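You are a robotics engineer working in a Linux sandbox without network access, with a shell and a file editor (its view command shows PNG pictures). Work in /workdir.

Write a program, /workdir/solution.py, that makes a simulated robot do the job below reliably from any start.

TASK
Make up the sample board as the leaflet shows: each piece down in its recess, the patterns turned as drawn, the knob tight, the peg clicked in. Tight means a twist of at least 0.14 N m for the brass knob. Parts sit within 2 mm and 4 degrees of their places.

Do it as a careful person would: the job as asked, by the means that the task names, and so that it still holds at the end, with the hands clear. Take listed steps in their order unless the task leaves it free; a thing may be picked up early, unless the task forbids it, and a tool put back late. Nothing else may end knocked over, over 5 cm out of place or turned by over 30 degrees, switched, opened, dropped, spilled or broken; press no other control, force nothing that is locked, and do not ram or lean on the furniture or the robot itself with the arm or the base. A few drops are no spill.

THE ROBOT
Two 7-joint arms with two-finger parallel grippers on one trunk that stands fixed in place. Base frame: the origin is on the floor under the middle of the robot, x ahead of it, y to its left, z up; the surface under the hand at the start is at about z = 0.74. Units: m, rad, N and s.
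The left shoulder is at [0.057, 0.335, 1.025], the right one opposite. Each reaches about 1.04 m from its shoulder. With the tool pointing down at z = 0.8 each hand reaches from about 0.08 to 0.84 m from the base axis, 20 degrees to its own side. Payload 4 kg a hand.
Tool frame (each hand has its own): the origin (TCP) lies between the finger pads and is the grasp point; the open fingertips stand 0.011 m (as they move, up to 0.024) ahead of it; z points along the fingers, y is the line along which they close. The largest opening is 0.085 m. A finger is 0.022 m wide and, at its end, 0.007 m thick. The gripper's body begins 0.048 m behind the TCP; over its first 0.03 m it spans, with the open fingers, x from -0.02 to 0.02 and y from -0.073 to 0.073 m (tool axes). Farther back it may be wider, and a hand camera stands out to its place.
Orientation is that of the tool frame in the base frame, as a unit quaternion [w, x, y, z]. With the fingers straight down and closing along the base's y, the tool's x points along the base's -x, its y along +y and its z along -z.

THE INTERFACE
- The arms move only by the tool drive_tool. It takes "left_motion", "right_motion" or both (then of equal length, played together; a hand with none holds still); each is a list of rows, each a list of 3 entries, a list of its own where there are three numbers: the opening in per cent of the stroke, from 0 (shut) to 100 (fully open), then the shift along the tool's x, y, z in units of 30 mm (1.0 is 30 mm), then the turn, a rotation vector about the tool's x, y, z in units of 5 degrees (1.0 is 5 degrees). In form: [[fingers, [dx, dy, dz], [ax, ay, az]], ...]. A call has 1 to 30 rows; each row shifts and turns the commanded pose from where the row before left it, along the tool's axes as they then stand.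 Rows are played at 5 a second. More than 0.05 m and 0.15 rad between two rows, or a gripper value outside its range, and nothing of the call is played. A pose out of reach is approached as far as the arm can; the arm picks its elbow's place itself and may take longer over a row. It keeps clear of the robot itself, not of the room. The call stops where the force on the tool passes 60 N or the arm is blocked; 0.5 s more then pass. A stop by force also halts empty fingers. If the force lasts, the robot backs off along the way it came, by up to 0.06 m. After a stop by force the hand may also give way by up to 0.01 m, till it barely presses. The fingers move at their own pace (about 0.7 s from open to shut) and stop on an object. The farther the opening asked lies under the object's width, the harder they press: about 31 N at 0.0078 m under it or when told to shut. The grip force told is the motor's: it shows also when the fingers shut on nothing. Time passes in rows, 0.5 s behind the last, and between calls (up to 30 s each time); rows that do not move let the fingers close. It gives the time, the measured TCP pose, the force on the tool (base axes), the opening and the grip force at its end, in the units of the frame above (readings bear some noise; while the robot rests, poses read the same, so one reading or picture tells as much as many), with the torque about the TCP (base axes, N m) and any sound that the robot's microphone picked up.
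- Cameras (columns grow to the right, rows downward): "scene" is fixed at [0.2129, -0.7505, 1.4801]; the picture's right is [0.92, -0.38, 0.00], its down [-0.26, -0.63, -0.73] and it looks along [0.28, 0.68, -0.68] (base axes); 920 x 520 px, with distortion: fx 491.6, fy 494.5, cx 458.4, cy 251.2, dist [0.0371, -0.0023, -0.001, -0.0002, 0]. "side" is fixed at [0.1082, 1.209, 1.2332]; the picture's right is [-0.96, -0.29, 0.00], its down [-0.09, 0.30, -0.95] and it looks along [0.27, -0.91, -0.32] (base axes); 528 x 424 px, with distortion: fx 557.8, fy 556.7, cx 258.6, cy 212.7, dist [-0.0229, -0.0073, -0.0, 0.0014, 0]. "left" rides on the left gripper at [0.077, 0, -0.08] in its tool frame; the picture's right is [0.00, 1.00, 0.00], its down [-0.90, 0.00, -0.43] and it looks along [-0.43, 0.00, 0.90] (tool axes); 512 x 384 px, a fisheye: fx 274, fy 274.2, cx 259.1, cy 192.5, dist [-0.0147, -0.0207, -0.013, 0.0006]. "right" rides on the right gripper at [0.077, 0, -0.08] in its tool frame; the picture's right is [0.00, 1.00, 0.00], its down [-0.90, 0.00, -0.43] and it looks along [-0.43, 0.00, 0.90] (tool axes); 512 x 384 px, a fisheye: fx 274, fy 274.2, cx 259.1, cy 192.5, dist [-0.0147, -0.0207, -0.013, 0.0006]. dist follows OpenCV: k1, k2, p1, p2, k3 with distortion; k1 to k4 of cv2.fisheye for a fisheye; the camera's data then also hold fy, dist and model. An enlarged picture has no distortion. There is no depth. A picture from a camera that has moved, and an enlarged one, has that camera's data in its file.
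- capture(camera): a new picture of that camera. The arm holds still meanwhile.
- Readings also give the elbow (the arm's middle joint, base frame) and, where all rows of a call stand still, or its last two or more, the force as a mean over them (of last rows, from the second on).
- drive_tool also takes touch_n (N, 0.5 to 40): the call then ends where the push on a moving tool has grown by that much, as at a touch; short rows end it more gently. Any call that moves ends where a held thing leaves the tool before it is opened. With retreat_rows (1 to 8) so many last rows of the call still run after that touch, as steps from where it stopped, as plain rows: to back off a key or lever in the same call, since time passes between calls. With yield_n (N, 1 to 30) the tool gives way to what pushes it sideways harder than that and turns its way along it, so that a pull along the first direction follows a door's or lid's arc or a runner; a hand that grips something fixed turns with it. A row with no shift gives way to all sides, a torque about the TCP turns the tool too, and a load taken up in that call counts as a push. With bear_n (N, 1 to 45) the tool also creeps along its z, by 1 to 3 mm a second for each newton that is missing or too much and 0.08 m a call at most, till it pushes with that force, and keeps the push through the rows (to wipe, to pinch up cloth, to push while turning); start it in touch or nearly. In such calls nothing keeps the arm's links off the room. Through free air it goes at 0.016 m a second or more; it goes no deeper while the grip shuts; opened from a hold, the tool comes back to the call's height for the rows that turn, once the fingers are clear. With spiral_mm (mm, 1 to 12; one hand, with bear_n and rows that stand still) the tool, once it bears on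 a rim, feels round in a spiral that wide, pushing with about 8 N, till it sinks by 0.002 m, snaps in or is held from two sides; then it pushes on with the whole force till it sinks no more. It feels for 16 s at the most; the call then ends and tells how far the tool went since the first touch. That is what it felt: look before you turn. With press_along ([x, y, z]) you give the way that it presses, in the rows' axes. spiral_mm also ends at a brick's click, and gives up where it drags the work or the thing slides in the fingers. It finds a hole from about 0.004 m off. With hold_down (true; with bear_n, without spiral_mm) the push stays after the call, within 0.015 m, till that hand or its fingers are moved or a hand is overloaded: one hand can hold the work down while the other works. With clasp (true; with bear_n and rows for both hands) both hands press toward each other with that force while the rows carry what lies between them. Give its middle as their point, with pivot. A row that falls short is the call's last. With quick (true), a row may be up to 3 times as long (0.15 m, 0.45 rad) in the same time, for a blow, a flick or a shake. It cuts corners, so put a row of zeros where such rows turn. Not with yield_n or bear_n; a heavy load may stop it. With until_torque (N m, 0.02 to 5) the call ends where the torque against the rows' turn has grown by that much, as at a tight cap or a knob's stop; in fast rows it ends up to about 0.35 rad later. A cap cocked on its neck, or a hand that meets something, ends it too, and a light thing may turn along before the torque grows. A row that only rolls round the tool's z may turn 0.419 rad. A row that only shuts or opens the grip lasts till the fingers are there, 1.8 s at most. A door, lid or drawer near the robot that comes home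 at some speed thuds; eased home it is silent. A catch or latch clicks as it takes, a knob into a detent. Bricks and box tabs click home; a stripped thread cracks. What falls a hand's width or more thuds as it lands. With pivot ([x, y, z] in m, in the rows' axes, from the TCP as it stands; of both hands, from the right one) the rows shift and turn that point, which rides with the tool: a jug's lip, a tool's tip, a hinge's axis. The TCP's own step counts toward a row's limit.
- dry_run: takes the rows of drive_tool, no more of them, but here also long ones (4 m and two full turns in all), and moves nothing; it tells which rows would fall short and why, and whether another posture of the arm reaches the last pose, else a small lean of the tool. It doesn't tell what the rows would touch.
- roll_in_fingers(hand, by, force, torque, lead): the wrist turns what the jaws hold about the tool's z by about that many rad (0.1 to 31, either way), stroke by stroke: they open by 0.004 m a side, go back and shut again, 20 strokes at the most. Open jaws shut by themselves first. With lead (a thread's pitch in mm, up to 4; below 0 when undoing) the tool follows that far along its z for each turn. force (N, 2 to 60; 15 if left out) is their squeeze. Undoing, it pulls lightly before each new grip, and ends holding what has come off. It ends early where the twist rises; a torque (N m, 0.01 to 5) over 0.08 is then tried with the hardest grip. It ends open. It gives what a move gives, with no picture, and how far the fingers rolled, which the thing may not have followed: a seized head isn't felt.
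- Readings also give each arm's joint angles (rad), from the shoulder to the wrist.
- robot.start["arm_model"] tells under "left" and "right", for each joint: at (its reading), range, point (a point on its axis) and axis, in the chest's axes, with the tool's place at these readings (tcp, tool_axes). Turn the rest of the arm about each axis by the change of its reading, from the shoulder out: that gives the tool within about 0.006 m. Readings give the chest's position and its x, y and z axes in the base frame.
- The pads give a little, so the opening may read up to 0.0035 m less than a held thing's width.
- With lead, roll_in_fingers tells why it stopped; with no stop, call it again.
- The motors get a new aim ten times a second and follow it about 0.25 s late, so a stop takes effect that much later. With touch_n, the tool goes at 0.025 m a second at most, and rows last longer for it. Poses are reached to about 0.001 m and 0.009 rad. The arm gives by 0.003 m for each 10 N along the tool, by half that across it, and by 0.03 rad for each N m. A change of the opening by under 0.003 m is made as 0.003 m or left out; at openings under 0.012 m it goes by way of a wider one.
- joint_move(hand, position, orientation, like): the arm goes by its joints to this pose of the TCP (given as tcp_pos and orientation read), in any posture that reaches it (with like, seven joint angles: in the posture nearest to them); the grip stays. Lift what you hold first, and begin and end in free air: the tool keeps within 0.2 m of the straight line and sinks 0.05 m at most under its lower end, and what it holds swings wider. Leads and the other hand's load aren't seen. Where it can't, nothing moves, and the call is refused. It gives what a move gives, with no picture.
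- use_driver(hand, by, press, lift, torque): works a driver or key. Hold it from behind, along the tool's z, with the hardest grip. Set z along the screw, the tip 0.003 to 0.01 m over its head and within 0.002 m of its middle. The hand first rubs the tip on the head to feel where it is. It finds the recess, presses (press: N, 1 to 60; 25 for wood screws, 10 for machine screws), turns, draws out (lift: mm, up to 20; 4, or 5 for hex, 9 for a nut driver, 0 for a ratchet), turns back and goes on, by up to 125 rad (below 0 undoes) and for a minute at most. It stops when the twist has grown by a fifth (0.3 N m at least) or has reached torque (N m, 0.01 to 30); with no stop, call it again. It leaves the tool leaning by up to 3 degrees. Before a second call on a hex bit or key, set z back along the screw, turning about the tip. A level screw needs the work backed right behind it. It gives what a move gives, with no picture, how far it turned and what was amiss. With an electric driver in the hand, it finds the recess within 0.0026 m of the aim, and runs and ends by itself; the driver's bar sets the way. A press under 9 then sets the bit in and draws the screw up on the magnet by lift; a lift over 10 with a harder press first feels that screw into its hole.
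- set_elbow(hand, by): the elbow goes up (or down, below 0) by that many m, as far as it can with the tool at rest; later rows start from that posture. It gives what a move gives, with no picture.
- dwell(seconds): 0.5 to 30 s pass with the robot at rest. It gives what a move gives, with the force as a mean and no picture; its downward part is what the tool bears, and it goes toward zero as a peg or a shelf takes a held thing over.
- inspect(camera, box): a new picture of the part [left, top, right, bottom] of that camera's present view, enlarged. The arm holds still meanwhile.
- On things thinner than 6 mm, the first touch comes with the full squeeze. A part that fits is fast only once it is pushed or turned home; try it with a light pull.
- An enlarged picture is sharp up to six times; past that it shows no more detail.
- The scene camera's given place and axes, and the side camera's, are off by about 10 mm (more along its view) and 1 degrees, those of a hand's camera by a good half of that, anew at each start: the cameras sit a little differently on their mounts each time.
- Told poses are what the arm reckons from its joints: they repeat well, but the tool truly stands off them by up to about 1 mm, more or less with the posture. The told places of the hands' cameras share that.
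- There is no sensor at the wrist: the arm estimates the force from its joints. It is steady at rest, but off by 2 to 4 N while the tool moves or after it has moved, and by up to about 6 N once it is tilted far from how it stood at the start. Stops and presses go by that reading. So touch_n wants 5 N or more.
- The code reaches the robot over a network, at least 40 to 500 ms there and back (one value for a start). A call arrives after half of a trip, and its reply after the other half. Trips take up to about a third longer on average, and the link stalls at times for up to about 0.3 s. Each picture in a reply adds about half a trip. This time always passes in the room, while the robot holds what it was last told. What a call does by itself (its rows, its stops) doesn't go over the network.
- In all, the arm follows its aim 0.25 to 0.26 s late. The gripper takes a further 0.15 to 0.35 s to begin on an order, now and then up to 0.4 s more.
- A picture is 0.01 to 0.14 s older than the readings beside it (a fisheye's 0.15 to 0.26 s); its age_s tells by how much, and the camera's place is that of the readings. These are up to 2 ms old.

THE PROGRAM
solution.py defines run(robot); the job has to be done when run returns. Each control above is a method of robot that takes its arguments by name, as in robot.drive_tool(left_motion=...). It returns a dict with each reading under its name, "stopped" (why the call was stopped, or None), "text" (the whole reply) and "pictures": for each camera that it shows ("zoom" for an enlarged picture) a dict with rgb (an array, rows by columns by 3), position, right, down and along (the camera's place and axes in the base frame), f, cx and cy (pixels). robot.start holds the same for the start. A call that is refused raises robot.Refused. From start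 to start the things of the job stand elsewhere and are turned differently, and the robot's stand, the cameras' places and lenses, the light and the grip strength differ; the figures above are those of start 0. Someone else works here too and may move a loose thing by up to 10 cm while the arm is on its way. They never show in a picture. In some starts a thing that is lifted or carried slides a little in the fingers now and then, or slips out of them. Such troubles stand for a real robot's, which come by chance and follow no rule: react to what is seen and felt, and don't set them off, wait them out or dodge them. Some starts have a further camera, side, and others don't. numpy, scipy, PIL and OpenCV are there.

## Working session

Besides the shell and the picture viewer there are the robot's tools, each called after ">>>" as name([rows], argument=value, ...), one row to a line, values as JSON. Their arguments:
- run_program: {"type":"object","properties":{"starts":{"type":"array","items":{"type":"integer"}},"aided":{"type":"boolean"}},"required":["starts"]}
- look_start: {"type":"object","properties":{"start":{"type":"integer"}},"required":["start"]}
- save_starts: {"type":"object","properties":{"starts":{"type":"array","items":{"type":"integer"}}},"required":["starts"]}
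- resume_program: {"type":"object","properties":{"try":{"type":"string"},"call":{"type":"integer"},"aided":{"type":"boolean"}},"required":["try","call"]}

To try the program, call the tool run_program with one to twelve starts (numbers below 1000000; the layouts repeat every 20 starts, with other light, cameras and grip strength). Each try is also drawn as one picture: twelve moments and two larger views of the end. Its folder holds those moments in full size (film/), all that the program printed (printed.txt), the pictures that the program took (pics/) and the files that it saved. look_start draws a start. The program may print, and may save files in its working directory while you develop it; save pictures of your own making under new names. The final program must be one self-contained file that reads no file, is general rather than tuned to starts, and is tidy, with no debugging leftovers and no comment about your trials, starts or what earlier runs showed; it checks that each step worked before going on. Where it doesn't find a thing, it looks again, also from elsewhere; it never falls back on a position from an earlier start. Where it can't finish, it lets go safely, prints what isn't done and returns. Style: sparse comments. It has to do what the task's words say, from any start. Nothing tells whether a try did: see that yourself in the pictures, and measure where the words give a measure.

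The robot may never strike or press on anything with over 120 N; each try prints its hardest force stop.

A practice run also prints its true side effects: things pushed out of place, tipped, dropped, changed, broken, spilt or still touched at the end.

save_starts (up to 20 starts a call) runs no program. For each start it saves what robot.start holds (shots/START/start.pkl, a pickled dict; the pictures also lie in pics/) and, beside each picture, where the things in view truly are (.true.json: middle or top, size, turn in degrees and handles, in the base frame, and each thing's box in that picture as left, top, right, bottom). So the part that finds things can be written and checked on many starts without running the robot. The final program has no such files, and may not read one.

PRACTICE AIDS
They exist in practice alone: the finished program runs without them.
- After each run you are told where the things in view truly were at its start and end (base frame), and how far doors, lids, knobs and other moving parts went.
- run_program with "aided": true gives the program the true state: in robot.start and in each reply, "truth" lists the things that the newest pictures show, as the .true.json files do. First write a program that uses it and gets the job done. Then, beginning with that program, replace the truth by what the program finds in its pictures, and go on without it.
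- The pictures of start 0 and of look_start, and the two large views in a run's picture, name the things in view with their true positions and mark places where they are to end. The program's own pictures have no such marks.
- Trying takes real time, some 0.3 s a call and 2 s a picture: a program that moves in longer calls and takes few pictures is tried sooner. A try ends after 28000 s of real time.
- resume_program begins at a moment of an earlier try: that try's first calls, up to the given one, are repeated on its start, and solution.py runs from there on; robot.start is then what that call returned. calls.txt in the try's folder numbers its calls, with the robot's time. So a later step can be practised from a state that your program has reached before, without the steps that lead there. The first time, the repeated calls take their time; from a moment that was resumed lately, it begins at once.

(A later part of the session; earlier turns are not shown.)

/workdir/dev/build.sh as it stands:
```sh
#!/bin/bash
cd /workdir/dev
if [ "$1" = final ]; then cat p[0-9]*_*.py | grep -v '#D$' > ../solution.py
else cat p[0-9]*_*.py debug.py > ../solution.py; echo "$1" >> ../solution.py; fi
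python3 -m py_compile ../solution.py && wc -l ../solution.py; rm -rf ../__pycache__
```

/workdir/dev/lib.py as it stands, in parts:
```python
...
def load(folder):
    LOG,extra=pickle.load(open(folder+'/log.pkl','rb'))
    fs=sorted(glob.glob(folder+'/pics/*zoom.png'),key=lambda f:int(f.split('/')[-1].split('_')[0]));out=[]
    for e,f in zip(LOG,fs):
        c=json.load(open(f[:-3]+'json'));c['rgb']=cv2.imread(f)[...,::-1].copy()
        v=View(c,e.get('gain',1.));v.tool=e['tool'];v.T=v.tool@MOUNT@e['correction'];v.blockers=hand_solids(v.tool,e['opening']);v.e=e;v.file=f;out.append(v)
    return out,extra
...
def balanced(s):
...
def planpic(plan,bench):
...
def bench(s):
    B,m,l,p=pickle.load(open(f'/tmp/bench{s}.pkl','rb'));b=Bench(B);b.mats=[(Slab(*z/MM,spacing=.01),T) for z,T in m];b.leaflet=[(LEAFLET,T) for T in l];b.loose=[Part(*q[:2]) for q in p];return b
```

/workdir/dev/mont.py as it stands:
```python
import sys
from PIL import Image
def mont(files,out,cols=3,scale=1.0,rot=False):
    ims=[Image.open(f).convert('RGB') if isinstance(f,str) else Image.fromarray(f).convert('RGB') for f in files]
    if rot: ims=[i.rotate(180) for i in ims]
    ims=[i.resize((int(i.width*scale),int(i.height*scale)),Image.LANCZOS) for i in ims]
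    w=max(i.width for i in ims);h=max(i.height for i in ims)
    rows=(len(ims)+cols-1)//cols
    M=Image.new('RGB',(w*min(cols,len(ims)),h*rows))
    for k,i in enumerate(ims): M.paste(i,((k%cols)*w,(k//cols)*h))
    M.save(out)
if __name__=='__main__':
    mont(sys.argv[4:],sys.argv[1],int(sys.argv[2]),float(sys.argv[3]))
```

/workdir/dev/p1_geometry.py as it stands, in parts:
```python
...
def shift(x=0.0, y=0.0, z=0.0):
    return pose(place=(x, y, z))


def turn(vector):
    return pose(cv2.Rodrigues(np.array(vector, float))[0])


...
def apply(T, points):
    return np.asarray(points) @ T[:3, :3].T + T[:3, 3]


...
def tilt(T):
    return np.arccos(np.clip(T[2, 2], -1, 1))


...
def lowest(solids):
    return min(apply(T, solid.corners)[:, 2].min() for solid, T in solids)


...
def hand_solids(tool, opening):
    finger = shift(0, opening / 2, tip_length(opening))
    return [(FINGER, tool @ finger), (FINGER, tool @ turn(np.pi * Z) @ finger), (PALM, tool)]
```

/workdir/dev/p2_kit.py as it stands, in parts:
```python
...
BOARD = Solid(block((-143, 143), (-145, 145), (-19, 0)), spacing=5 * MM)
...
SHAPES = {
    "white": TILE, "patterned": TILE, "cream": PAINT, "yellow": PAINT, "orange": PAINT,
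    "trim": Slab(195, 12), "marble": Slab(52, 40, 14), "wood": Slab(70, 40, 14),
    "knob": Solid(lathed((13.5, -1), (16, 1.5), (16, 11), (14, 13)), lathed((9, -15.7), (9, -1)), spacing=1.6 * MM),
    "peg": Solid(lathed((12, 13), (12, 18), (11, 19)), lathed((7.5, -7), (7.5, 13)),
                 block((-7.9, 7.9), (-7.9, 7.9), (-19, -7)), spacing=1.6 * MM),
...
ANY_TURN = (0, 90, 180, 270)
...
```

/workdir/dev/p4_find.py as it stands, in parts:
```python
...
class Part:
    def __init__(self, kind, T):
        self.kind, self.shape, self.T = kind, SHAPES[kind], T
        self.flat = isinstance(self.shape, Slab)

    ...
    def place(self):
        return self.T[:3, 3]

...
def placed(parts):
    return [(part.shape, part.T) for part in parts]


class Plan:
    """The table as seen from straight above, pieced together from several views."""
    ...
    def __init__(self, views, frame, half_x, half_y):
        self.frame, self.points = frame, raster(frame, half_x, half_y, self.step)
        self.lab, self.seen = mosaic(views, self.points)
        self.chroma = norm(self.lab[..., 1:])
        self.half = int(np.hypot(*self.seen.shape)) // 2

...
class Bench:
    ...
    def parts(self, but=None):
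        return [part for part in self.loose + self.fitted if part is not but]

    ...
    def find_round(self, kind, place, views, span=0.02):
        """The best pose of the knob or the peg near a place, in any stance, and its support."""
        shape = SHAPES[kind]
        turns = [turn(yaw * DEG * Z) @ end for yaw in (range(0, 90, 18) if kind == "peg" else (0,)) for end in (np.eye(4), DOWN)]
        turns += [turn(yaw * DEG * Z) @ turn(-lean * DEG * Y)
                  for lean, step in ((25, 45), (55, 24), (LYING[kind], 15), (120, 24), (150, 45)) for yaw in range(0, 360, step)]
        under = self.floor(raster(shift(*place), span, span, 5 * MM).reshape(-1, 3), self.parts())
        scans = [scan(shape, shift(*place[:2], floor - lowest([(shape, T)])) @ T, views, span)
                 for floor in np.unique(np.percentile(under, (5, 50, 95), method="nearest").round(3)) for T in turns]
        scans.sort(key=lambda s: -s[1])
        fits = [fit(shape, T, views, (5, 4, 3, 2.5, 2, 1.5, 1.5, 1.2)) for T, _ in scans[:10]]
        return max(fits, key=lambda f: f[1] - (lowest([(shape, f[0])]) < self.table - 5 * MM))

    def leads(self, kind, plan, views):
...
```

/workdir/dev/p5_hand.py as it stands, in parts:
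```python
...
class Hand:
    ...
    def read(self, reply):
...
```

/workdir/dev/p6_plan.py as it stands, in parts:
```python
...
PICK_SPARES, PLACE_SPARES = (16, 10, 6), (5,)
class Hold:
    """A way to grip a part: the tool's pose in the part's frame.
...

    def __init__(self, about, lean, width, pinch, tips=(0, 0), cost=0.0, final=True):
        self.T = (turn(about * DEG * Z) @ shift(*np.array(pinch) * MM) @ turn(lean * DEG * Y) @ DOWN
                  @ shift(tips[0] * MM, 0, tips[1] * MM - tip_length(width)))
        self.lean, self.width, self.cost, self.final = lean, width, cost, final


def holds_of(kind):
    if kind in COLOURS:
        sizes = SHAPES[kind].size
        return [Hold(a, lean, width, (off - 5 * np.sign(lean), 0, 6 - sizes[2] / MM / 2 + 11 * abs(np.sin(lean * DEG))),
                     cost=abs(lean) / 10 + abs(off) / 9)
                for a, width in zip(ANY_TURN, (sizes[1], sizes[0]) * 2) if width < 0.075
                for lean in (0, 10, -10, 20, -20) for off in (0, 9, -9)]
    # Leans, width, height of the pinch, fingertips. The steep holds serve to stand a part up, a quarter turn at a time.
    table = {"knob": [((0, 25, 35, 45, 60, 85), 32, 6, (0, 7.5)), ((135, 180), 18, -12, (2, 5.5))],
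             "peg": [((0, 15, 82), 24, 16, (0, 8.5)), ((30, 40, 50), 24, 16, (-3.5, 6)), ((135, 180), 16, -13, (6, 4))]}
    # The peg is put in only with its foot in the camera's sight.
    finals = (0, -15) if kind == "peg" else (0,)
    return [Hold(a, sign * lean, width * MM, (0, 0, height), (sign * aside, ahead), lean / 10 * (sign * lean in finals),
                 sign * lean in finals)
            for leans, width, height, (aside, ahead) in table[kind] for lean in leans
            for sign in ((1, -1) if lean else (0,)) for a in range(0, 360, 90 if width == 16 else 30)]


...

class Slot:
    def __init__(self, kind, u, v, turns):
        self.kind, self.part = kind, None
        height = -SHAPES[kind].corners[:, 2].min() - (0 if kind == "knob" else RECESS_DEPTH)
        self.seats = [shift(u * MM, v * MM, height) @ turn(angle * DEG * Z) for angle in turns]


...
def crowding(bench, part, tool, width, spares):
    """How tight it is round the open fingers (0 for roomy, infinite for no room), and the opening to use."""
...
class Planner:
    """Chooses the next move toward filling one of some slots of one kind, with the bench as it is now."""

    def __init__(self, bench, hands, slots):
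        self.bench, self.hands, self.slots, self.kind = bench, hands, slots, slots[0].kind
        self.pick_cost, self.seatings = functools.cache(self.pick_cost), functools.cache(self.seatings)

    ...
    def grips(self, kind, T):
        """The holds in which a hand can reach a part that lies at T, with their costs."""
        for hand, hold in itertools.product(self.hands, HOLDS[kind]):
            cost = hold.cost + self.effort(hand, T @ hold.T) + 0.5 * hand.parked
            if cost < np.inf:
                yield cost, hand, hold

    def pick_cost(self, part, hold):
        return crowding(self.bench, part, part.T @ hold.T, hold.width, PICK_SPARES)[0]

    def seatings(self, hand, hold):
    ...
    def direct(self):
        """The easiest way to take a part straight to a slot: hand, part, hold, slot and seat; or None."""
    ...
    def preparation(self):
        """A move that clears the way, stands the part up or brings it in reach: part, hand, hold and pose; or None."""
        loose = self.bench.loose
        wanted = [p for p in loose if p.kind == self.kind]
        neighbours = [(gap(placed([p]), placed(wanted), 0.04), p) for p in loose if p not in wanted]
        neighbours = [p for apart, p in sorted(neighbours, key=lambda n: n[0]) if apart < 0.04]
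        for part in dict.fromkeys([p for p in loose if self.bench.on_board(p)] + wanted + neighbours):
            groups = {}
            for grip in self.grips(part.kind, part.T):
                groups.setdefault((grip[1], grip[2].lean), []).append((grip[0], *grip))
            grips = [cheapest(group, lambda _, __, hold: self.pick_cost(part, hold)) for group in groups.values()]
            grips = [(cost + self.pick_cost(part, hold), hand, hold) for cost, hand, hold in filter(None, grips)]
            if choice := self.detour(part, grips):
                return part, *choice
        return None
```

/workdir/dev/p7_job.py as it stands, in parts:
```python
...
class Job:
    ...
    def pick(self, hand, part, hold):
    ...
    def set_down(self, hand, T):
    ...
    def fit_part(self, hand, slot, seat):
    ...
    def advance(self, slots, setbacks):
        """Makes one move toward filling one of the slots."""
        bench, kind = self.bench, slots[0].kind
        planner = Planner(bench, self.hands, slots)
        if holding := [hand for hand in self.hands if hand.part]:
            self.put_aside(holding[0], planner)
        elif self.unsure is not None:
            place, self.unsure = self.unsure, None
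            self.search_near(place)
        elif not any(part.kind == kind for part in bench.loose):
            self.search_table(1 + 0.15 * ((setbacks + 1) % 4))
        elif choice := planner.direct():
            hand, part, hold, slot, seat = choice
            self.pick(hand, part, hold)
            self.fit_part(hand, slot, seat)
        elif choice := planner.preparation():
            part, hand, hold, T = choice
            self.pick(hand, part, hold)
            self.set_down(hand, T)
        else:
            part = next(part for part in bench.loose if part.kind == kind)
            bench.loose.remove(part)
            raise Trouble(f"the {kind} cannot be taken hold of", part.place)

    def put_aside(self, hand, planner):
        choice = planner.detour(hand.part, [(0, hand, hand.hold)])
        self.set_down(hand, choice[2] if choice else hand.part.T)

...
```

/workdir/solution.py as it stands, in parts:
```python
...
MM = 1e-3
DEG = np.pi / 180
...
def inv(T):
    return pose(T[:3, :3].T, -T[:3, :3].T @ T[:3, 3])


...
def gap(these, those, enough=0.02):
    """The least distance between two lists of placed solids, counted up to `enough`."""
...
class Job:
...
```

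```bash
cd /workdir/dev && export OMP_NUM_THREADS=1 OPENBLAS_NUM_THREADS=1 && cat > t31.py <<'E'
exec(open('lib.py').read())
class R: pass
rows=[]
for s,kind in ((4,'peg'),(11,'peg'),(16,'orange'),(13,'peg'),(11,'trim'),(9,'patterned')):
    V,B=balanced(s); b=bench(s); r=R(); r.start=pickle.load(open(f'/workdir/shots/{s}/start.pkl','rb')); job=Job(r)
    views=[v for v in V if v.e['tag']=='survey']
    p=[p for p in b.loose if p.kind==kind][0]
    P=Planner(b,job.hands,[q for st in job.steps for q in st if q.kind==kind])
    print(s,kind,p.place/MM,tilt(p.T)/DEG,'leaflet local',apply(inv(b.leaflet[0][1]),p.place)/MM)
    for c,h,hold in sorted(P.grips(kind,p.T),key=lambda g:g[0])[:5]:
        hs=hand_solids(p.T@hold.T,hold.width+.006)
        print('   %s l%d %.1f'%(h.name,hold.lean,c),'low %.1f'%((lowest(hs)-b.table)/MM),'leaf %.1f'%(gap(hs,b.leaflet)/MM),'mat %.1f'%(gap(hs,b.mats)/MM),'board %.1f'%(gap(hs,[(BOARD,b.board)])/MM),'parts %.1f'%(gap(hs,placed(b.parts(p)))/MM))
    plan=Plan(views,shift(*p.place[:2],.759)@turn(-np.pi/2*Z),.16,.16)
    rows.append(cv2.resize(planpic(plan,b),(500,500),interpolation=cv2.INTER_CUBIC))
cv2.imwrite('/tmp/a.png',np.vstack([np.hstack(rows[:3]),np.hstack(rows[3:])])[...,::-1])
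E
python3 t31.py
```

```text
4 peg [425.55 202.71 759.45] 52.78859843534021 leaflet local [-142.29 -283.82  263.59]
   right l-50 0.2 low 19.0 leaf 20.0 mat 15.4 board 0.0 parts 20.0
   right l50 0.2 low 19.0 leaf 20.0 mat 15.4 board 0.0 parts 20.0
   left l50 0.2 low 17.8 leaf 20.0 mat 16.1 board -1.2 parts 20.0
   left l-50 0.2 low 17.8 leaf 20.0 mat 16.4 board -1.2 parts 20.0
   right l-50 0.3 low 17.8 leaf 20.0 mat 16.4 board -1.2 parts 20.0
11 peg [757.13 301.04 746.34] 78.27533790382375 leaflet local [-355.08 -175.6    51.57]
   left l82 0.3 low 0.2 leaf 20.0 mat 20.0 board 20.0 parts 20.0
   left l-82 0.8 low 0.2 leaf 20.0 mat 20.0 board 20.0 parts 20.0
   left l82 1.2 low -8.4 leaf 20.0 mat 20.0 board 20.0 parts 20.0
   left l-82 1.7 low -8.4 leaf 20.0 mat 20.0 board 20.0 parts 20.0
16 orange [791.45 327.97 750.68] 20.374115643326448 leaflet local [-277.54 -175.66   58.46]
13 peg [643.43 236.3  760.02] 23.70167000696165 leaflet local [-115.18 -155.91   43.18]
   left l30 0.1 low 26.0 leaf 17.9 mat 16.7 board 20.0 parts 20.0
   left l15 0.1 low 23.5 leaf -0.0 mat 17.9 board 20.0 parts 20.0
   left l15 0.2 low 21.4 leaf -0.4 mat 20.0 board 20.0 parts 20.0
   left l30 0.2 low 23.2 leaf 9.7 mat 20.0 board 20.0 parts 20.0
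   left l-30 0.2 low 23.2 leaf 20.0 mat 20.0 board 20.0 parts 20.0
11 trim [691.16 252.92 753.5 ] 0.8678880726258421 leaflet local [-306.93 -202.44  112.25]
   left l0 0.0 low 13.6 leaf 20.0 mat 4.6 board 20.0 parts -0.0
   left l0 0.0 low 13.6 leaf 20.0 mat 4.6 board 20.0 parts -0.0
   left l0 1.0 low 13.6 leaf 20.0 mat 4.6 board 20.0 parts -0.0
   left l0 1.0 low 13.6 leaf 20.0 mat 4.6 board 20.0 parts -0.0
   left l0 1.0 low 13.6 leaf 20.0 mat 4.6 board 20.0 parts -0.0
9 patterned [476.84 170.7  754.74] 0.30423950168103375 leaflet local [-279.44 -272.2   233.26]
   right l0 0.0 low 14.9 leaf 20.0 mat 5.9 board 20.0 parts 12.2
   right l0 0.0 low 14.9 leaf 20.0 mat 5.9 board 20.0 parts 20.0
   right l0 0.0 low 14.9 leaf 20.0 mat 5.9 board 20.0 parts 20.0
   right l0 0.0 low 14.9 leaf 20.0 mat 5.9 board 20.0 parts 12.2
   left l0 0.0 low 14.9 leaf 20.0 mat 5.9 board 20.0 parts 20.0
```

View /tmp/a.png

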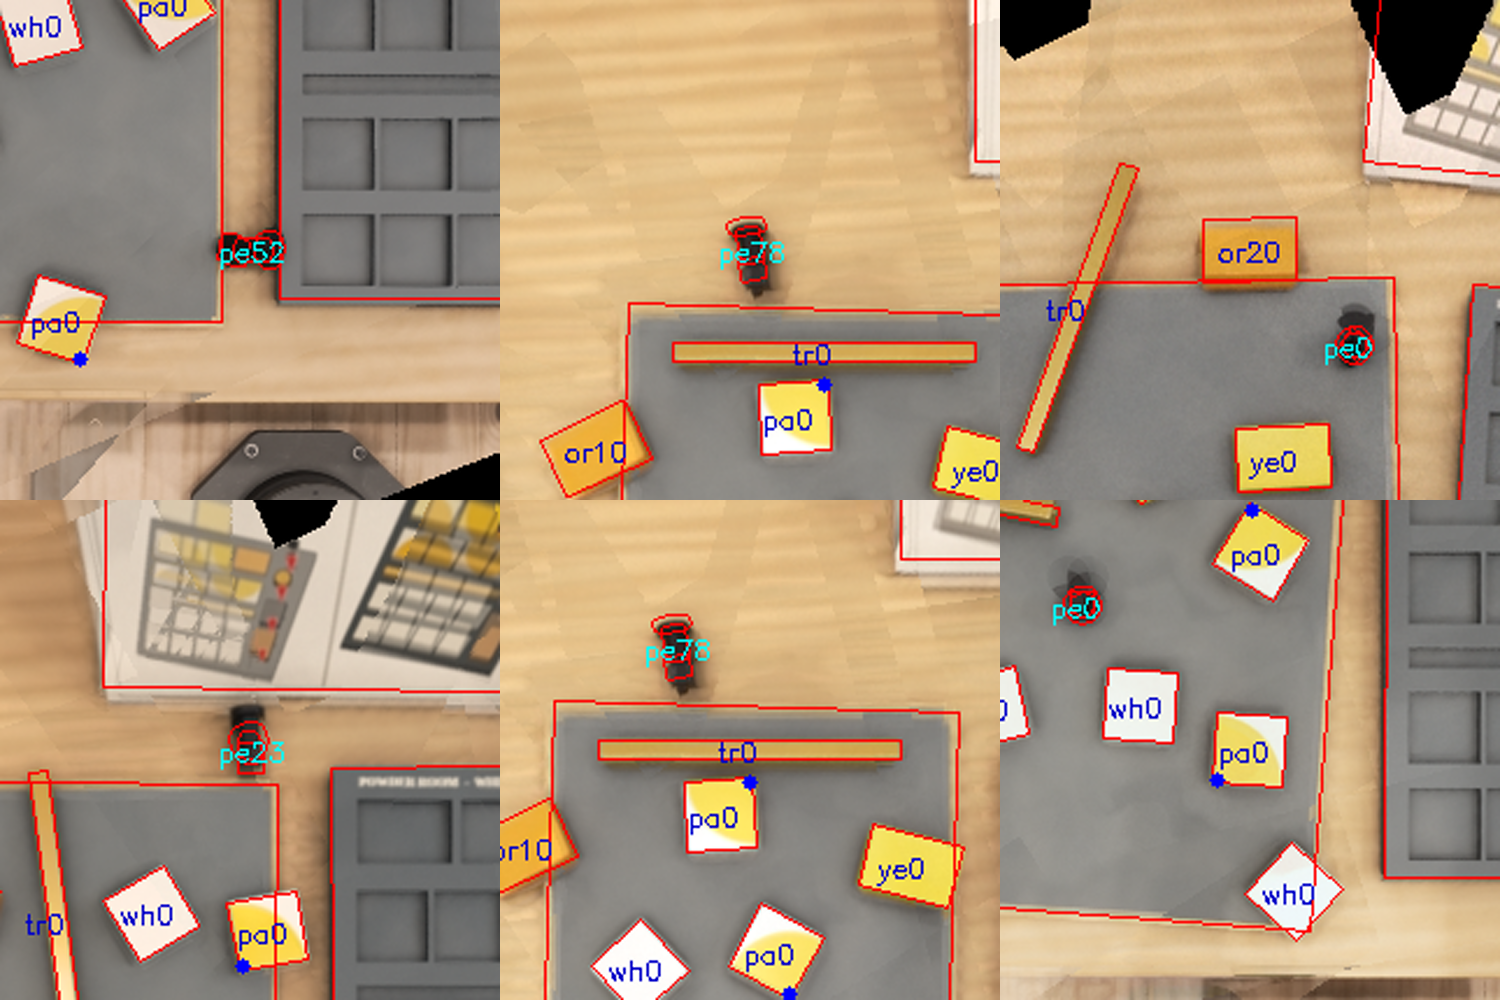

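```bash
cd /workdir/dev && export OMP_NUM_THREADS=1 OPENBLAS_NUM_THREADS=1 && python3 - <<'E'
def sub(f,a,b):
    s=open(f).read(); assert a in s,(f,a); open(f,'w').write(s.replace(a,b))
s=open('p6_plan.py').read()
a=s.index('def holds_of('); b=s.index('class Slot:')
s=s[:a]+'''def flat_holds(shape):
    length, width, height = shape.size
    for about, (along, across) in zip(ANY_TURN, ((length, width), (width, length)) * 2):
        for lean, off in itertools.product((0, 10, -10, 20, -20, 33, -33) if across < 0.075 else (), (0, 1, -1)):
            final = abs(lean) <= 20
            depth = (6 if final else 9) - 11 * abs(np.sin(lean * DEG))
            pinch = (off * max(9, along / MM / 8) - 5 * np.sign(lean), 0, height / MM / 2 - depth)
            yield Hold(about, lean, across, pinch, (0, 0), abs(lean) / 10 + abs(off), final)


def round_holds(kind):
    """The steep holds among them serve to stand a part up, a quarter turn at a time."""
    for leans, width, height, (aside, ahead), cost in ROUND_HOLDS[kind]:
        for lean, about in itertools.product({*leans, *np.negative(leans)}, range(0, 360, 90 if width == 16 else 30)):
            # The peg is put in only with its foot in the camera's sight.
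            final = lean in (0, -15)
            yield Hold(about, lean, width * MM, (0, 0, height), (np.sign(lean) * aside, ahead), cost, final)


# Leans, width, height of the pinch, fingertips, cost.
ROUND_HOLDS = {
    "knob": [((0, 25, 35, 45, 60, 85), 32, 6, (0, 7.5), 0), ((135, 180), 18, -12, (2, 5.5), 0)],
    "peg": [((0, 82), 24, 16, (0, 8), 0), ((15,), 24, 16, (0, 8), 1.5), ((30, 40, 50), 24, 16, (-3.5, 6), 0),
            ((40, 50), 24, 16, (-3.5, 4), 5), ((60, 82, 105), 16, -6, (0, 5), 1), ((135, 180), 16, -13, (6, 4), 0)],
}
HOLDS = {kind: list(round_holds(kind) if kind in ROUND_HOLDS else flat_holds(SHAPES[kind])) for kind in SHAPES}


'''+s[b:]
s=s.replace("pinch, tips=(0, 0), cost=0.0, final=True):","pinch, tips, cost, final):")
s=s.replace('''    def __init__(self, bench, hands, slots):
        self.bench, self.hands, self.slots, self.kind = bench, hands, slots, slots[0].kind
''','''    def __init__(self, bench, hands, slots, daring=False):
        self.bench, self.hands, self.slots, self.kind, self.daring = bench, hands, slots, slots[0].kind, daring
''')
s=s.replace('''        return crowding(self.bench, part, part.T @ hold.T, hold.width, PICK_SPARES)[0]
''','''        cost = crowding(self.bench, part, part.T @ hold.T, hold.width, PICK_SPARES)[0]
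        return cost if cost < 4 or self.daring else np.inf
''')
s=s.replace('''        neighbours = [(gap(placed([p]), placed(wanted), 0.04), p) for p in loose if p not in wanted]
        neighbours = [p for apart, p in sorted(neighbours, key=lambda n: n[0]) if apart < 0.04]
''','''        fingers = [solid for p in wanted for _, _, hold in sorted(self.grips(p.kind, p.T), key=lambda g: g[0])[:4]
                   for solid in hand_solids(p.T @ hold.T, hold.width + 12 * MM)]
        neighbours = [p for p in loose if gap(fingers, placed([p])) < 4 * MM]
''')
open('p6_plan.py','w').write(s)
sub('p7_job.py','''        elif choice := planner.direct():
            hand, part, hold, slot, seat = choice
            self.pick(hand, part, hold)
            self.fit_part(hand, slot, seat)
        elif choice := planner.preparation():
            part, hand, hold, T = choice
            self.pick(hand, part, hold)
            self.set_down(hand, T)
        else:
''','''        elif not (self.act(planner) or self.act(Planner(bench, self.hands, slots, daring=True))):
''')
sub('p7_job.py','''    def put_aside(''','''    def act(self, planner):
        """Fits a part, or else prepares for that; tells whether either could be planned."""
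        if choice := planner.direct():
            hand, part, hold, slot, seat = choice
            self.pick(hand, part, hold)
            self.fit_part(hand, slot, seat)
        elif choice := planner.preparation():
            part, hand, hold, T = choice
            self.pick(hand, part, hold)
            self.set_down(hand, T)
        return bool(choice)

    def put_aside(''')
sub('p4_find.py','''        return max(fits, key=lambda f: f[1] - (lowest([(shape, f[0])]) < self.table - 5 * MM))
''','''        T, support = max(fits, key=lambda f: f[1] - (lowest([(shape, f[0])]) < self.table - 7 * MM))
        return shift(z=max(0, self.table - lowest([(shape, T)]))) @ T, support
''')
E
(timeout 400 python3 t30.py 4 9 > /tmp/o1 2>&1 & timeout 400 python3 t30.py 11 16 > /tmp/o2 2>&1; wait); cat /tmp/o1 /tmp/o2; ./build.sh ""
```

```text
4 5s [peg/peg r l-40 c0.0 t52>0 1s]
9 4s patterned:r l-10 c3.3 s0.0; peg:l l-15 c0.0 s0.5
11 5s wood:r l20 c0.0 s0.1; [peg/peg l l82 c0.0 t78>82 0s]; [peg/peg r l50 c0.0 t82>0 1s]
16 4s [orange/orange l l33 c0.0 t20>0 0s]; marble:r l-20 c0.0 s0.8; peg:l l-15 c0.0 s0.2
1555 ../solution.py
```

>>> run_program(starts=[0,4,7,13], aided=true)

```text
start 0: the program ran to its end; ended at 862 s after 419 calls; force stops 0; side effects: none; picture: runs/010_start0/film.png
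truly, at the start (base frame, m): sample board middle [0.488, -0.01, 0.755], turned -90.0 degrees; white tile middle [0.327, 0.384, 0.753], turned -4.0 degrees; white tile middle [0.368, -0.323, 0.755], turned -90.0 degrees; white tile middle [0.534, 0.296, 0.755], turned 166.0 degrees; white tile middle [0.435, -0.34, 0.755], turned -65.0 degrees; white tile middle [0.451, 0.305, 0.755], turned -169.0 degrees; white tile middle [0.429, -0.453, 0.755], turned 21.0 degrees; white tile middle [0.393, 0.426, 0.755], turned 10.0 degrees; white tile middle [0.502, -0.327, 0.755], turned 85.0 degrees; brass trim middle [0.6, 0.271, 0.755], turned 102.0 degrees; patterned tile middle [0.341, 0.252, 0.755], turned 128.0 degrees; patterned tile middle [0.339, -0.403, 0.755], turned -105.0 degrees; patterned tile middle [0.424, 0.213, 0.755], turned 11.0 degrees; patterned tile middle [0.584, -0.201, 0.755], turned -90.0 degrees; cream paint sample middle [0.498, -0.213, 0.755], turned 125.0 degrees; yellow paint sample middle [0.529, 0.206, 0.755], turned -179.0 degrees
truly, at the end (base frame, m): sample board middle [0.488, -0.01, 0.755], turned -90.0 degrees; white tile middle [0.44, -0.005, 0.76], turned 0.0 degrees; white tile middle [0.44, -0.055, 0.76], turned -90.0 degrees; white tile middle [0.378, 0.095, 0.76], turned 90.0 degrees; white tile middle [0.378, 0.045, 0.76], turned 0.0 degrees; white tile middle [0.441, 0.095, 0.76], turned -180.0 degrees; white tile middle [0.377, -0.005, 0.76], turned 90.0 degrees; white tile middle [0.441, 0.045, 0.76], turned 0.0 degrees; white tile middle [0.378, -0.056, 0.76], turned 90.0 degrees; brass trim middle [0.485, 0.02, 0.76], turned 90.0 degrees; patterned tile middle [0.529, -0.005, 0.76], turned 90.0 degrees; patterned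 tile middle [0.53, -0.056, 0.76], turned -180.0 degrees; patterned tile middle [0.53, 0.095, 0.76], turned 0.0 degrees; patterned tile middle [0.53, 0.045, 0.76], turned -90.0 degrees; cream paint sample middle [0.591, 0.086, 0.76], turned 90.0 degrees; yellow paint sample middle [0.591, 0.02, 0.76], turned 90.0 degrees
Trying again: the knob does not go in
Not done: []
sim 862 cpu 52

start 4: the program ran to its end; ended at 993 s after 471 calls; force stops 0; side effects: none; picture: runs/010_start4/film.png
truly, at the start (base frame, m): sample board middle [0.538, 0.04, 0.755], turned -90.0 degrees; white tile middle [0.418, 0.438, 0.755], turned -90.0 degrees; white tile middle [0.395, -0.281, 0.755], turned -5.0 degrees; white tile middle [0.573, 0.338, 0.755], turned -165.0 degrees; white tile middle [0.599, -0.385, 0.755], turned 15.0 degrees; white tile middle [0.504, 0.393, 0.755], turned -162.0 degrees; white tile middle [0.505, -0.151, 0.755], turned -22.0 degrees; white tile middle [0.395, 0.503, 0.752], turned -169.0 degrees; white tile middle [0.471, -0.358, 0.755], turned -77.0 degrees; brass trim middle [0.643, 0.353, 0.755], turned -90.0 degrees; patterned tile middle [0.382, 0.324, 0.755], turned -18.0 degrees; patterned tile middle [0.384, -0.2, 0.753], turned 154.0 degrees; patterned tile middle [0.587, 0.255, 0.755], turned 123.0 degrees; patterned tile middle [0.518, -0.277, 0.755], turned 20.0 degrees; cream paint sample middle [0.693, -0.378, 0.754], turned 36.0 degrees; yellow paint sample middle [0.65, 0.5, 0.752], turned -11.0 degrees
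truly, at the end (base frame, m): sample board middle [0.538, 0.04, 0.755], turned -90.0 degrees; white tile middle [0.428, 0.044, 0.76], turned 180.0 degrees; white tile middle [0.49, 0.095, 0.76], turned 0.0 degrees; white tile middle [0.428, 0.095, 0.76], turned 180.0 degrees; white tile middle [0.489, -0.006, 0.76], turned 90.0 degrees; white tile middle [0.49, 0.145, 0.76], turned -179.0 degrees; white tile middle [0.428, 0.145, 0.76], turned 0.0 degrees; white tile middle [0.428, -0.006, 0.76], turned 90.0 degrees; white tile middle [0.49, 0.045, 0.76], turned 0.0 degrees; brass trim middle [0.535, 0.07, 0.76], turned -90.0 degrees; patterned tile middle [0.58, 0.145, 0.76], turned 0.0 degrees; patterned tile middle [0.58, -0.006, 0.76], turned 180.0 degrees; patterned tile middle [0.579, 0.045, 0.76], turned 90.0 degrees; patterned tile middle [0.58, 0.094, 0.76], turned -90.0 degrees; cream paint sample middle [0.641, 0.136, 0.76], turned 90.0 degrees; yellow paint sample middle [0.641, 0.07, 0.76], turned -90.0 degrees
Trying again: the trim is no longer where it was
Trying again: the knob is no longer where it was
Trying again: the knob does not go in
Trying again: the knob does not go in
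Trying again: the peg slipped out of the fingers
Not done: []
sim 993 cpu 54

start 7: the program ran to its end; ended at 1197 s after 573 calls; force stops 0; side effects: none; picture: runs/010_start7/film.png
truly, at the start (base frame, m): sample board middle [0.538, -0.06, 0.755], turned -90.0 degrees; white tile middle [0.406, 0.344, 0.755], turned 99.0 degrees; white tile middle [0.384, -0.39, 0.755], turned -5.0 degrees; white tile middle [0.413, 0.126, 0.755], turned -78.0 degrees; white tile middle [0.429, -0.481, 0.755], turned -66.0 degrees; white tile middle [0.493, 0.253, 0.755], turned -90.0 degrees; white tile middle [0.51, -0.303, 0.755], turned 1.0 degrees; white tile middle [0.491, 0.364, 0.755], turned 73.0 degrees; white tile middle [0.55, -0.523, 0.751], turned 85.0 degrees; brass trim middle [0.643, 0.253, 0.755], turned -90.0 degrees; patterned tile middle [0.392, 0.231, 0.755], turned -107.0 degrees; patterned tile middle [0.418, -0.32, 0.755], turned -14.0 degrees; patterned tile middle [0.511, 0.123, 0.755], turned -83.0 degrees; patterned tile middle [0.521, -0.394, 0.755], turned -109.0 degrees; cream paint sample middle [0.68, -0.403, 0.754], turned -99.0 degrees; yellow paint sample middle [0.576, 0.199, 0.755], turned 0.0 degrees
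truly, at the end (base frame, m): sample board middle [0.538, -0.06, 0.755], turned -90.0 degrees; white tile middle [0.49, -0.006, 0.76], turned 90.0 degrees; white tile middle [0.49, -0.055, 0.76], turned 0.0 degrees; white tile middle [0.429, 0.045, 0.76], turned -90.0 degrees; white tile middle [0.428, -0.106, 0.76], turned 0.0 degrees; white tile middle [0.49, 0.045, 0.76], turned -90.0 degrees; white tile middle [0.49, -0.105, 0.76], turned 0.0 degrees; white tile middle [0.428, -0.006, 0.76], turned 0.0 degrees; white tile middle [0.428, -0.056, 0.76], turned -180.0 degrees; brass trim middle [0.643, 0.253, 0.755], turned -90.0 degrees; patterned tile middle [0.58, -0.106, 0.76], turned 180.0 degrees; patterned tile middle [0.58, -0.055, 0.76], turned 90.0 degrees; patterned tile middle [0.58, -0.006, 0.76], turned -90.0 degrees; patterned tile middle [0.581, 0.045, 0.76], turned 0.0 degrees; cream paint sample middle [0.642, 0.037, 0.76], turned -90.0 degrees; yellow paint sample middle [0.641, -0.03, 0.76], turned -90.0 degrees
Trying again: the trim is no longer where it was
Trying again: the trim is no longer where it was
Trying again: the trim is no longer where it was
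Trying again: the trim is no longer where it was
Trying again: the trim is no longer where it was
Trying again: the trim is no longer where it was
Trying again: the orange has slid too far in the fingers
Not done: ['trim']
sim 1196 cpu 117

start 13: the program ran to its end; ended at 65 s after 39 calls; force stops 0; side effects: none; picture: runs/010_start13/film.png
truly, at the start (base frame, m): sample board middle [0.488, 0.04, 0.755], turned -90.0 degrees; white tile middle [0.447, 0.426, 0.755], turned 153.0 degrees; white tile middle [0.388, -0.296, 0.755], turned 104.0 degrees; white tile middle [0.312, 0.25, 0.752], turned -140.0 degrees; white tile middle [0.365, -0.412, 0.755], turned 160.0 degrees; white tile middle [0.538, 0.3, 0.755], turned 31.0 degrees; white tile middle [0.419, -0.197, 0.755], turned -87.0 degrees; white tile middle [0.422, 0.259, 0.755], turned -170.0 degrees; white tile middle [0.427, -0.367, 0.755], turned -87.0 degrees; brass trim middle [0.533, 0.361, 0.755], turned -173.0 degrees; patterned tile middle [0.356, 0.328, 0.755], turned 70.0 degrees; patterned tile middle [0.344, -0.2, 0.755], turned -87.0 degrees; patterned tile middle [0.527, 0.225, 0.755], turned -80.0 degrees; patterned tile middle [0.58, -0.232, 0.755], turned 96.0 degrees; cream paint sample middle [0.583, -0.148, 0.755], turned -18.0 degrees; yellow paint sample middle [0.386, 0.503, 0.751], turned -8.0 degrees
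truly, at the end (base frame, m): sample board middle [0.414, 0.038, 0.755], turned -90.0 degrees; white tile middle [0.447, 0.426, 0.755], turned 153.0 degrees; white tile middle [0.388, -0.296, 0.755], turned 104.0 degrees; white tile middle [0.312, 0.25, 0.752], turned -140.0 degrees; white tile middle [0.365, -0.412, 0.755], turned 160.0 degrees; white tile middle [0.538, 0.3, 0.755], turned 31.0 degrees; white tile middle [0.419, -0.197, 0.755], turned -87.0 degrees; white tile middle [0.422, 0.259, 0.755], turned -170.0 degrees; white tile middle [0.427, -0.367, 0.755], turned -87.0 degrees; brass trim middle [0.533, 0.361, 0.755], turned -173.0 degrees; patterned tile middle [0.356, 0.328, 0.755], turned 70.0 degrees; patterned tile middle [0.344, -0.2, 0.755], turned -87.0 degrees; patterned tile middle [0.527, 0.225, 0.755], turned -80.0 degrees; patterned tile middle [0.58, -0.232, 0.755], turned 96.0 degrees; cream paint sample middle [0.583, -0.148, 0.755], turned -18.0 degrees; yellow paint sample middle [0.386, 0.503, 0.751], turned -8.0 degrees
Traceback (most recent call last):
  File "solution.py", line 1547, in run
    _run(robot)
    ~~~~^^^^^^^
  File "solution.py", line 1513, in run
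    job.work()
    ~~~~~~~~^^
  File "solution.py", line 1496, in work
    self.explore()
    ~~~~~~~~~~~~^^
  File "solution.py", line 1277, in explore
    self.calibrate(hand)
    ~~~~~~~~~~~~~~^^^^^^
  File "solution.py", line 1199, in calibrate
    raise Trouble("the board was not found")
<run_path>.Trouble: the board was not found

sim 64 cpu 2
```

```bash
cd /workdir; sed -n '/PICK.*knob/,$p' runs/010_start0/notes.txt | cut -c1-110; echo; sed -n '1,/PICK.*white/p' runs/010_start4/notes.txt | cut -c1-110;  sed -n '1,30p' runs/010_start7/notes.txt | cut -c1-110; cat runs/010_start*/texts.txt | sed -e 's/\(left\|right\) joints allow a turn about the tool.s z of: \[[^]]*\]//g' | cut -c7-400 | sed -e 's/[0-9.-]\+/N/g' | sort | uniq -c | sort -rn | head
```

```text
  506 PICK right knob [ 677.6 -341.   754.1] lean -135 0
  510  refind 0.77 [0.5 0.3 0.1] 178.86 179.38
  515  grip False 17.90 [ 0.8 -0.8  2.6] [-0.6 -0.7  0.7] 0.00
  515 SET DOWN knob [ 475.1 -402.8  765.8] 90.00
  520  held 0.75 [ 2.1 -0.2 -1.6] [-3.9 -3.  -4.9]
  524  touch [-0.1  0.1  0.2]
  532   locate knob 0.77 [ 477.5 -404.7  763.3] 65.26 [ 2.4 -1.9 -2.5]
  536 PICK left knob [ 477.5 -404.7  763.3] lean 35 0
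  543  refind 0.89 [0.2 1.4 1.1] 65.26 64.95
  548  grip False 31.50 [1.6 1.9 1.1] [0.5 0.2 0. ] 0.00
  548 SET DOWN knob [ 515.1 -402.1  765.5] 0.00
  553  held 0.92 [-0.2  0.3 -0.7] [-0.2 -1.6 -0.3]
  557  touch [ 0.1 -0.5  1.7]
  570   locate knob 0.85 [ 512.9 -404.5  764.9] 0.88 [-2.2 -2.4 -0.6]
  570 PICK right knob [ 512.9 -404.5  764.9] lean 0 0
  572  refind 0.88 [-1.4  1.1  0.1] 0.88 0.98
  577  grip False 31.50 [1.  2.1 2.3] [ 0.  -0.7  0.3] 0.00
  580  held 0.83 [-0.4 -0.1 -1.2] [-0.4 -0.2  0.8]
  580  board 0.91 [-1.6 -0.3 -0.2] [ 0.5  0.2 -1.2]
  580  landmark 0.74 [0.3 0.4 0. ]
  583  touch True [ 0.3 -0.5 12.1] [-0.3 -0.1  0.1]
  584  held 0.84 [-0.1 -0.1  0.1] [ 0.2 -0.1  0.1]
  584  board 0.85 [-2.1 -0.3 -0.3] [ 0.5  0.3 -0.8]
  584  landmark 0.79 [0.4 0.4 0. ]
  588  touch True [ 0.2 -0.8 10.4] [-0.1  0.2 -0.1]
  589  held 0.82 [ 0.2  0.1 -0.3] [-0.4  1.1 -1.1]
  589  board 0.89 [-1.7 -0.3 -0.3] [ 0.5  0.3 -1.1]
  589  landmark 0.74 [0.4 0.4 0. ]
  592  touch True [-0.3  0.4 12.2] [ 0.  -0.2  0.2]
  593  held 0.81 [ 0.1 -0.  -0.2] [ 0.1  0.2 -0.1]
  593  board 0.86 [-1.8 -0.1 -0.3] [ 0.5  0.3 -0.9]
  593  landmark 0.84 [0.3 0.4 0. ]
  596  touch True [ 0.3 -0.1 13.2] [-0.   0.2 -0.3]
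  598  held 0.81 [-0.2  0.   0.2] [-0.1 -0.2  0.3]
  598  board 0.89 [-1.7 -0.1 -0.3] [ 0.4  0.4 -0.5]
  598  landmark 0.76 [0.3 0.4 0. ]
  601  touch True [-0.1  0.2 13. ] [-0.1 -0.3 -0.1]
  602  held 0.81 [ 0.2 -0.  -0.2] [ 0.1  0.1 -0.3]
  602  board 0.88 [-1.9 -0.6 -0.3] [ 0.5  0.3 -0.5]
  602  landmark 0.81 [0.4 0.4 0. ]
  605  touch True [-0.6 -0.4 12. ] [0.  0.3 0.3]
  606 TROUBLE the knob does not go in
  606 SET DOWN knob [ 515.1 -402.1  765.5] 0.00
  609  held 0.85 [-2.3 -0.2  2.4] [ 0.5 -1.9 -0.5]
  612  touch [ 0.1  0.2 -1.3]
  620   locate knob 0.84 [ 514.2 -403.3  764.3] 0.70 [-0.9 -1.2 -1.2]
  620 PICK right knob [ 514.2 -403.3  764.3] lean 0 0
  624  refind 0.87 [-0.5  0.9  0.2] 0.70 0.99
  629  grip False 31.30 [0.4 2.1 1. ] [-0.2 -0.1  0.3] 0.00
  632  held 0.85 [ 0.3  0.5 -1.5] [ 0.1 -0.5 -1. ]
  632  board 0.90 [-2.1 -0.6 -0.4] [ 0.6  0.3 -0.8]
  632  landmark 0.72 [0.5 0.5 0. ]
  636  touch True [-0.3 -0.8  6.8] [-0.2 -0.1 -0.2]
  637  screw 0.87 [-0.  -0.5  6.3] 0.29 False
  700  screw 0.87 [ 0.1 -0.5  4. ] 0.31 False
  762  screw 0.88 [-0.2 -0.6  2.2] 0.62 False
  832  screw 0.85 [ 0.4 -0.7 -0.5] 0.81 True
  833  board 0.89 [-1.1 -1.4 -0.1] [ 0.1  0.1 -0.7]
  833  seated 0.88 [ 0.6 -0.7  1.1] 1.22 0.53 True
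  837 PICK left peg [587.7 412.1 768.6] lean 0 0
  839  refind 0.64 [ 0.4 -0.1  0.3] 0.17 0.23
  845  grip False 23.70 [ 1.7 -1.3 -0.4] [ 1.2 -0.5  0.6] 0.00
  849  held 0.51 [-0.7  0.6 -0.7] [2.5 0.  0.4]
  849  board 0.92 [ 0.6  0.6 -0. ] [-0.   0.   1.3]
  849  landmark 0.90 [-0.1 -0.  -0. ]
  852  touch False [-0.6 -0.8  1.7] [-0.1 -0.2  0. ]
  854  pushed [ 0.2 -0.8  1.3] snap
  857   short left [  0.6   0.7 -12.5] [0.2 0.  0. ] None [ 0.9  1.2  0.9  0.7 -0.8  1.4 -0.9] [ 69.9 134.5 12
  858  board 0.90 [ 0.7 -0.   0. ] [-0.3 -0.1 -3.3]
  858  seated 0.55 [-0.2 -0.1  0.4] 0.61 0.98 True

   20 board right [537.5  39.8 759. ] -90.05
   58 board left [538.5  40.8 759.6] -90.07
   76   found orange 1.77 [571.7 437.5 756.6] 0.45
   76   found white 1.75 [417.1 437.5 756.5] 0.65
   76   found white 1.73 [502.9 392.9 756.4] 0.41
   76   found patterned 1.71 [ 517.1 -276.7  757.1] 0.34
   76   found trim 1.70 [641.9 353.  755.1] 0.61
   76   found white 1.69 [ 469.7 -357.3  756.8] 0.66
   76   found patterned 1.69 [381.  324.  756.1] 0.33
   76   found patterned 1.68 [585.6 255.2 756. ] 0.49
   76   found yellow 1.66 [649.1 500.3 751.9] 15.54
   76   found white 1.65 [571.6 338.  756.4] 0.35
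   76   found white 1.62 [ 503.5 -152.   756.1] 0.40
   76   found white 1.60 [ 597.4 -384.7  756.7] 1.10
   76   found patterned 1.60 [ 383.4 -200.2  753.8] 14.52
   76   found white 1.59 [ 394.2 -281.3  756.4] 0.21
   76   found marble 1.59 [ 628.9 -277.2  757.2] 0.79
   76   found white 1.55 [394.3 503.9 751.2] 14.92
   76   found cream 1.45 [ 691.6 -378.3  754.1] 13.82
   76   found wood 1.06 [ 379.8 -421.1  752. ] 15.95
   76   leads knob [(array([ 594. , -209.9,  762.2]), 1, 0.54), (array([404.1, 198.8, 758.7]), 15, 0.26), (arr
  104   locate knob 0.84 [ 594.3 -209.9  764.2] 0.61 [ 0.3 -0.   2. ]
  104   leads peg [(array([427. , 201.4, 764.8]), 93, 0.32), (array([577.6,  68.5, 771.7]), 60, 0.19), (array(
  117   locate peg 0.71 [428.2 203.3 760.7] 52.42 [ 1.1  1.9 -4.1]
  117 missing []
  117 PICK left trim [641.9 353.  755.1] lean 0 0.00
  123  refind 0.89 [1.8 1.4 0.1] 0.61 0.43
  123 TROUBLE the trim is no longer where it was
  134   found trim 1.66 [642.7 353.8 754.9] 0.71
  134 missing []
  134 PICK left trim [642.7 353.8 754.9] lean 0 0.00
  141  refind 0.90 [-0.5 -0.  -0.1] 0.71 0.32
  146  grip False 12.10 [-1.1  0.1  1.9] [-0.1  0.5  0.2] 0.00
  149  held 0.91 [0.2 0.1 1. ] [ 0.  -1.1 -0. ]
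  149  board 0.93 [-0.8  0.1 -0.6] [-0.7  2.2 -0.6]
  153  touch True [-0.5 -0.1 -0.3] [ 0.3 -0.1  0.1]
  156  board 0.83 [-0.6  0.1 -0.6] [-0.2  2.9 -1.2]
  156  seated 0.93 [-0.2 -0.2 -3.4] 0.38 2.18 True
  162  board 0.96 [-0.7  0.  -0.9] [ 0.2  1.5 -1.9]
  162  board 0.94 [-0.4  0.7 -0.1] [ 1.5  0.3 -1.2]
  162  seated 0.91 [-0.   0.  -0.3] -0.11 0.52 True
  162 PICK left white [ 503.5 -152.   756.1] lean 0 0.00
   20 board right [538.1 -60.2 759. ] -90.12
   58 board left [537.5 -60.1 758.9] -90.06
   76   found white 1.79 [ 509.4 -303.   755.9] 0.32
   76   found yellow 1.78 [575.2 198.3 755.9] 0.63
   76   found patterned 1.77 [ 520.5 -393.8  755.8] 0.20
   76   found patterned 1.75 [ 417.6 -319.7  755.8] 0.12
   76   found white 1.73 [ 428.4 -480.4  755.4] 0.25
   76   found wood 1.72 [ 601.4 -425.1  756.5] 0.37
   76   found white 1.72 [ 383.6 -389.7  755.5] 0.16
   76   found white 1.71 [492.7 252.6 755.9] 0.38
   76   found patterned 1.71 [391.6 230.6 755.7] 0.12
   76   found trim 1.71 [642.7 252.2 754.4] 0.07
   76   found patterned 1.69 [510.  122.5 755.5] 0.42
   76   found white 1.67 [411.9 125.8 755.1] 0.52
   76   found orange 1.67 [568.2 392.9 753.1] 15.17
   76   found white 1.66 [490.9 363.1 755.9] 0.86
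   76   found white 1.65 [405.9 343.4 755.7] 0.53
   76   found marble 1.60 [ 576.6 -282.   756.2] 0.38
   76   found white 1.58 [ 550.  -522.5  750.9] 13.72
   76   found cream 1.56 [ 680.4 -403.4  753.8] 22.98
   76   leads knob [(array([ 636.6, -225.3,  755.4]), 80, 0.4), (array([680.6, 402.3, 761.4]), 35, 0.26), (arr
  108   locate knob 0.77 [ 637.  -224.3  755.2] 67.42 [ 0.4  0.9 -0.2]
  108   leads peg [(array([681. , 399. , 759.1]), 1, 0.52), (array([659.4, -43.6, 779.3]), 148, 0.26), (array(
  122   locate peg 0.79 [680.2 399.3 759.7] 0.37 [-0.7  0.3  0.7]
  122 missing []
  122 PICK left trim [642.7 252.2 754.4] lean 0 0.00
  126  refind 0.87 [ 0.3  0.4 -0.1] 0.07 0.42
  126 TROUBLE the trim is no longer where it was
  136 missing ['trim']
  179   found trim 1.68 [642.7 252.5 754.2] 0.73
    924 
    101  / TOUCH
      6 fingers rolled: N / strokes: N
      3 fingers rolled: N / strokes: N / stopped: the twist at the wrist rose to the torque asked for
      3  / heard: snap
      1  / stopped in row N (right hand): the held thing left the tool; the commanded pose is now the measured one
```

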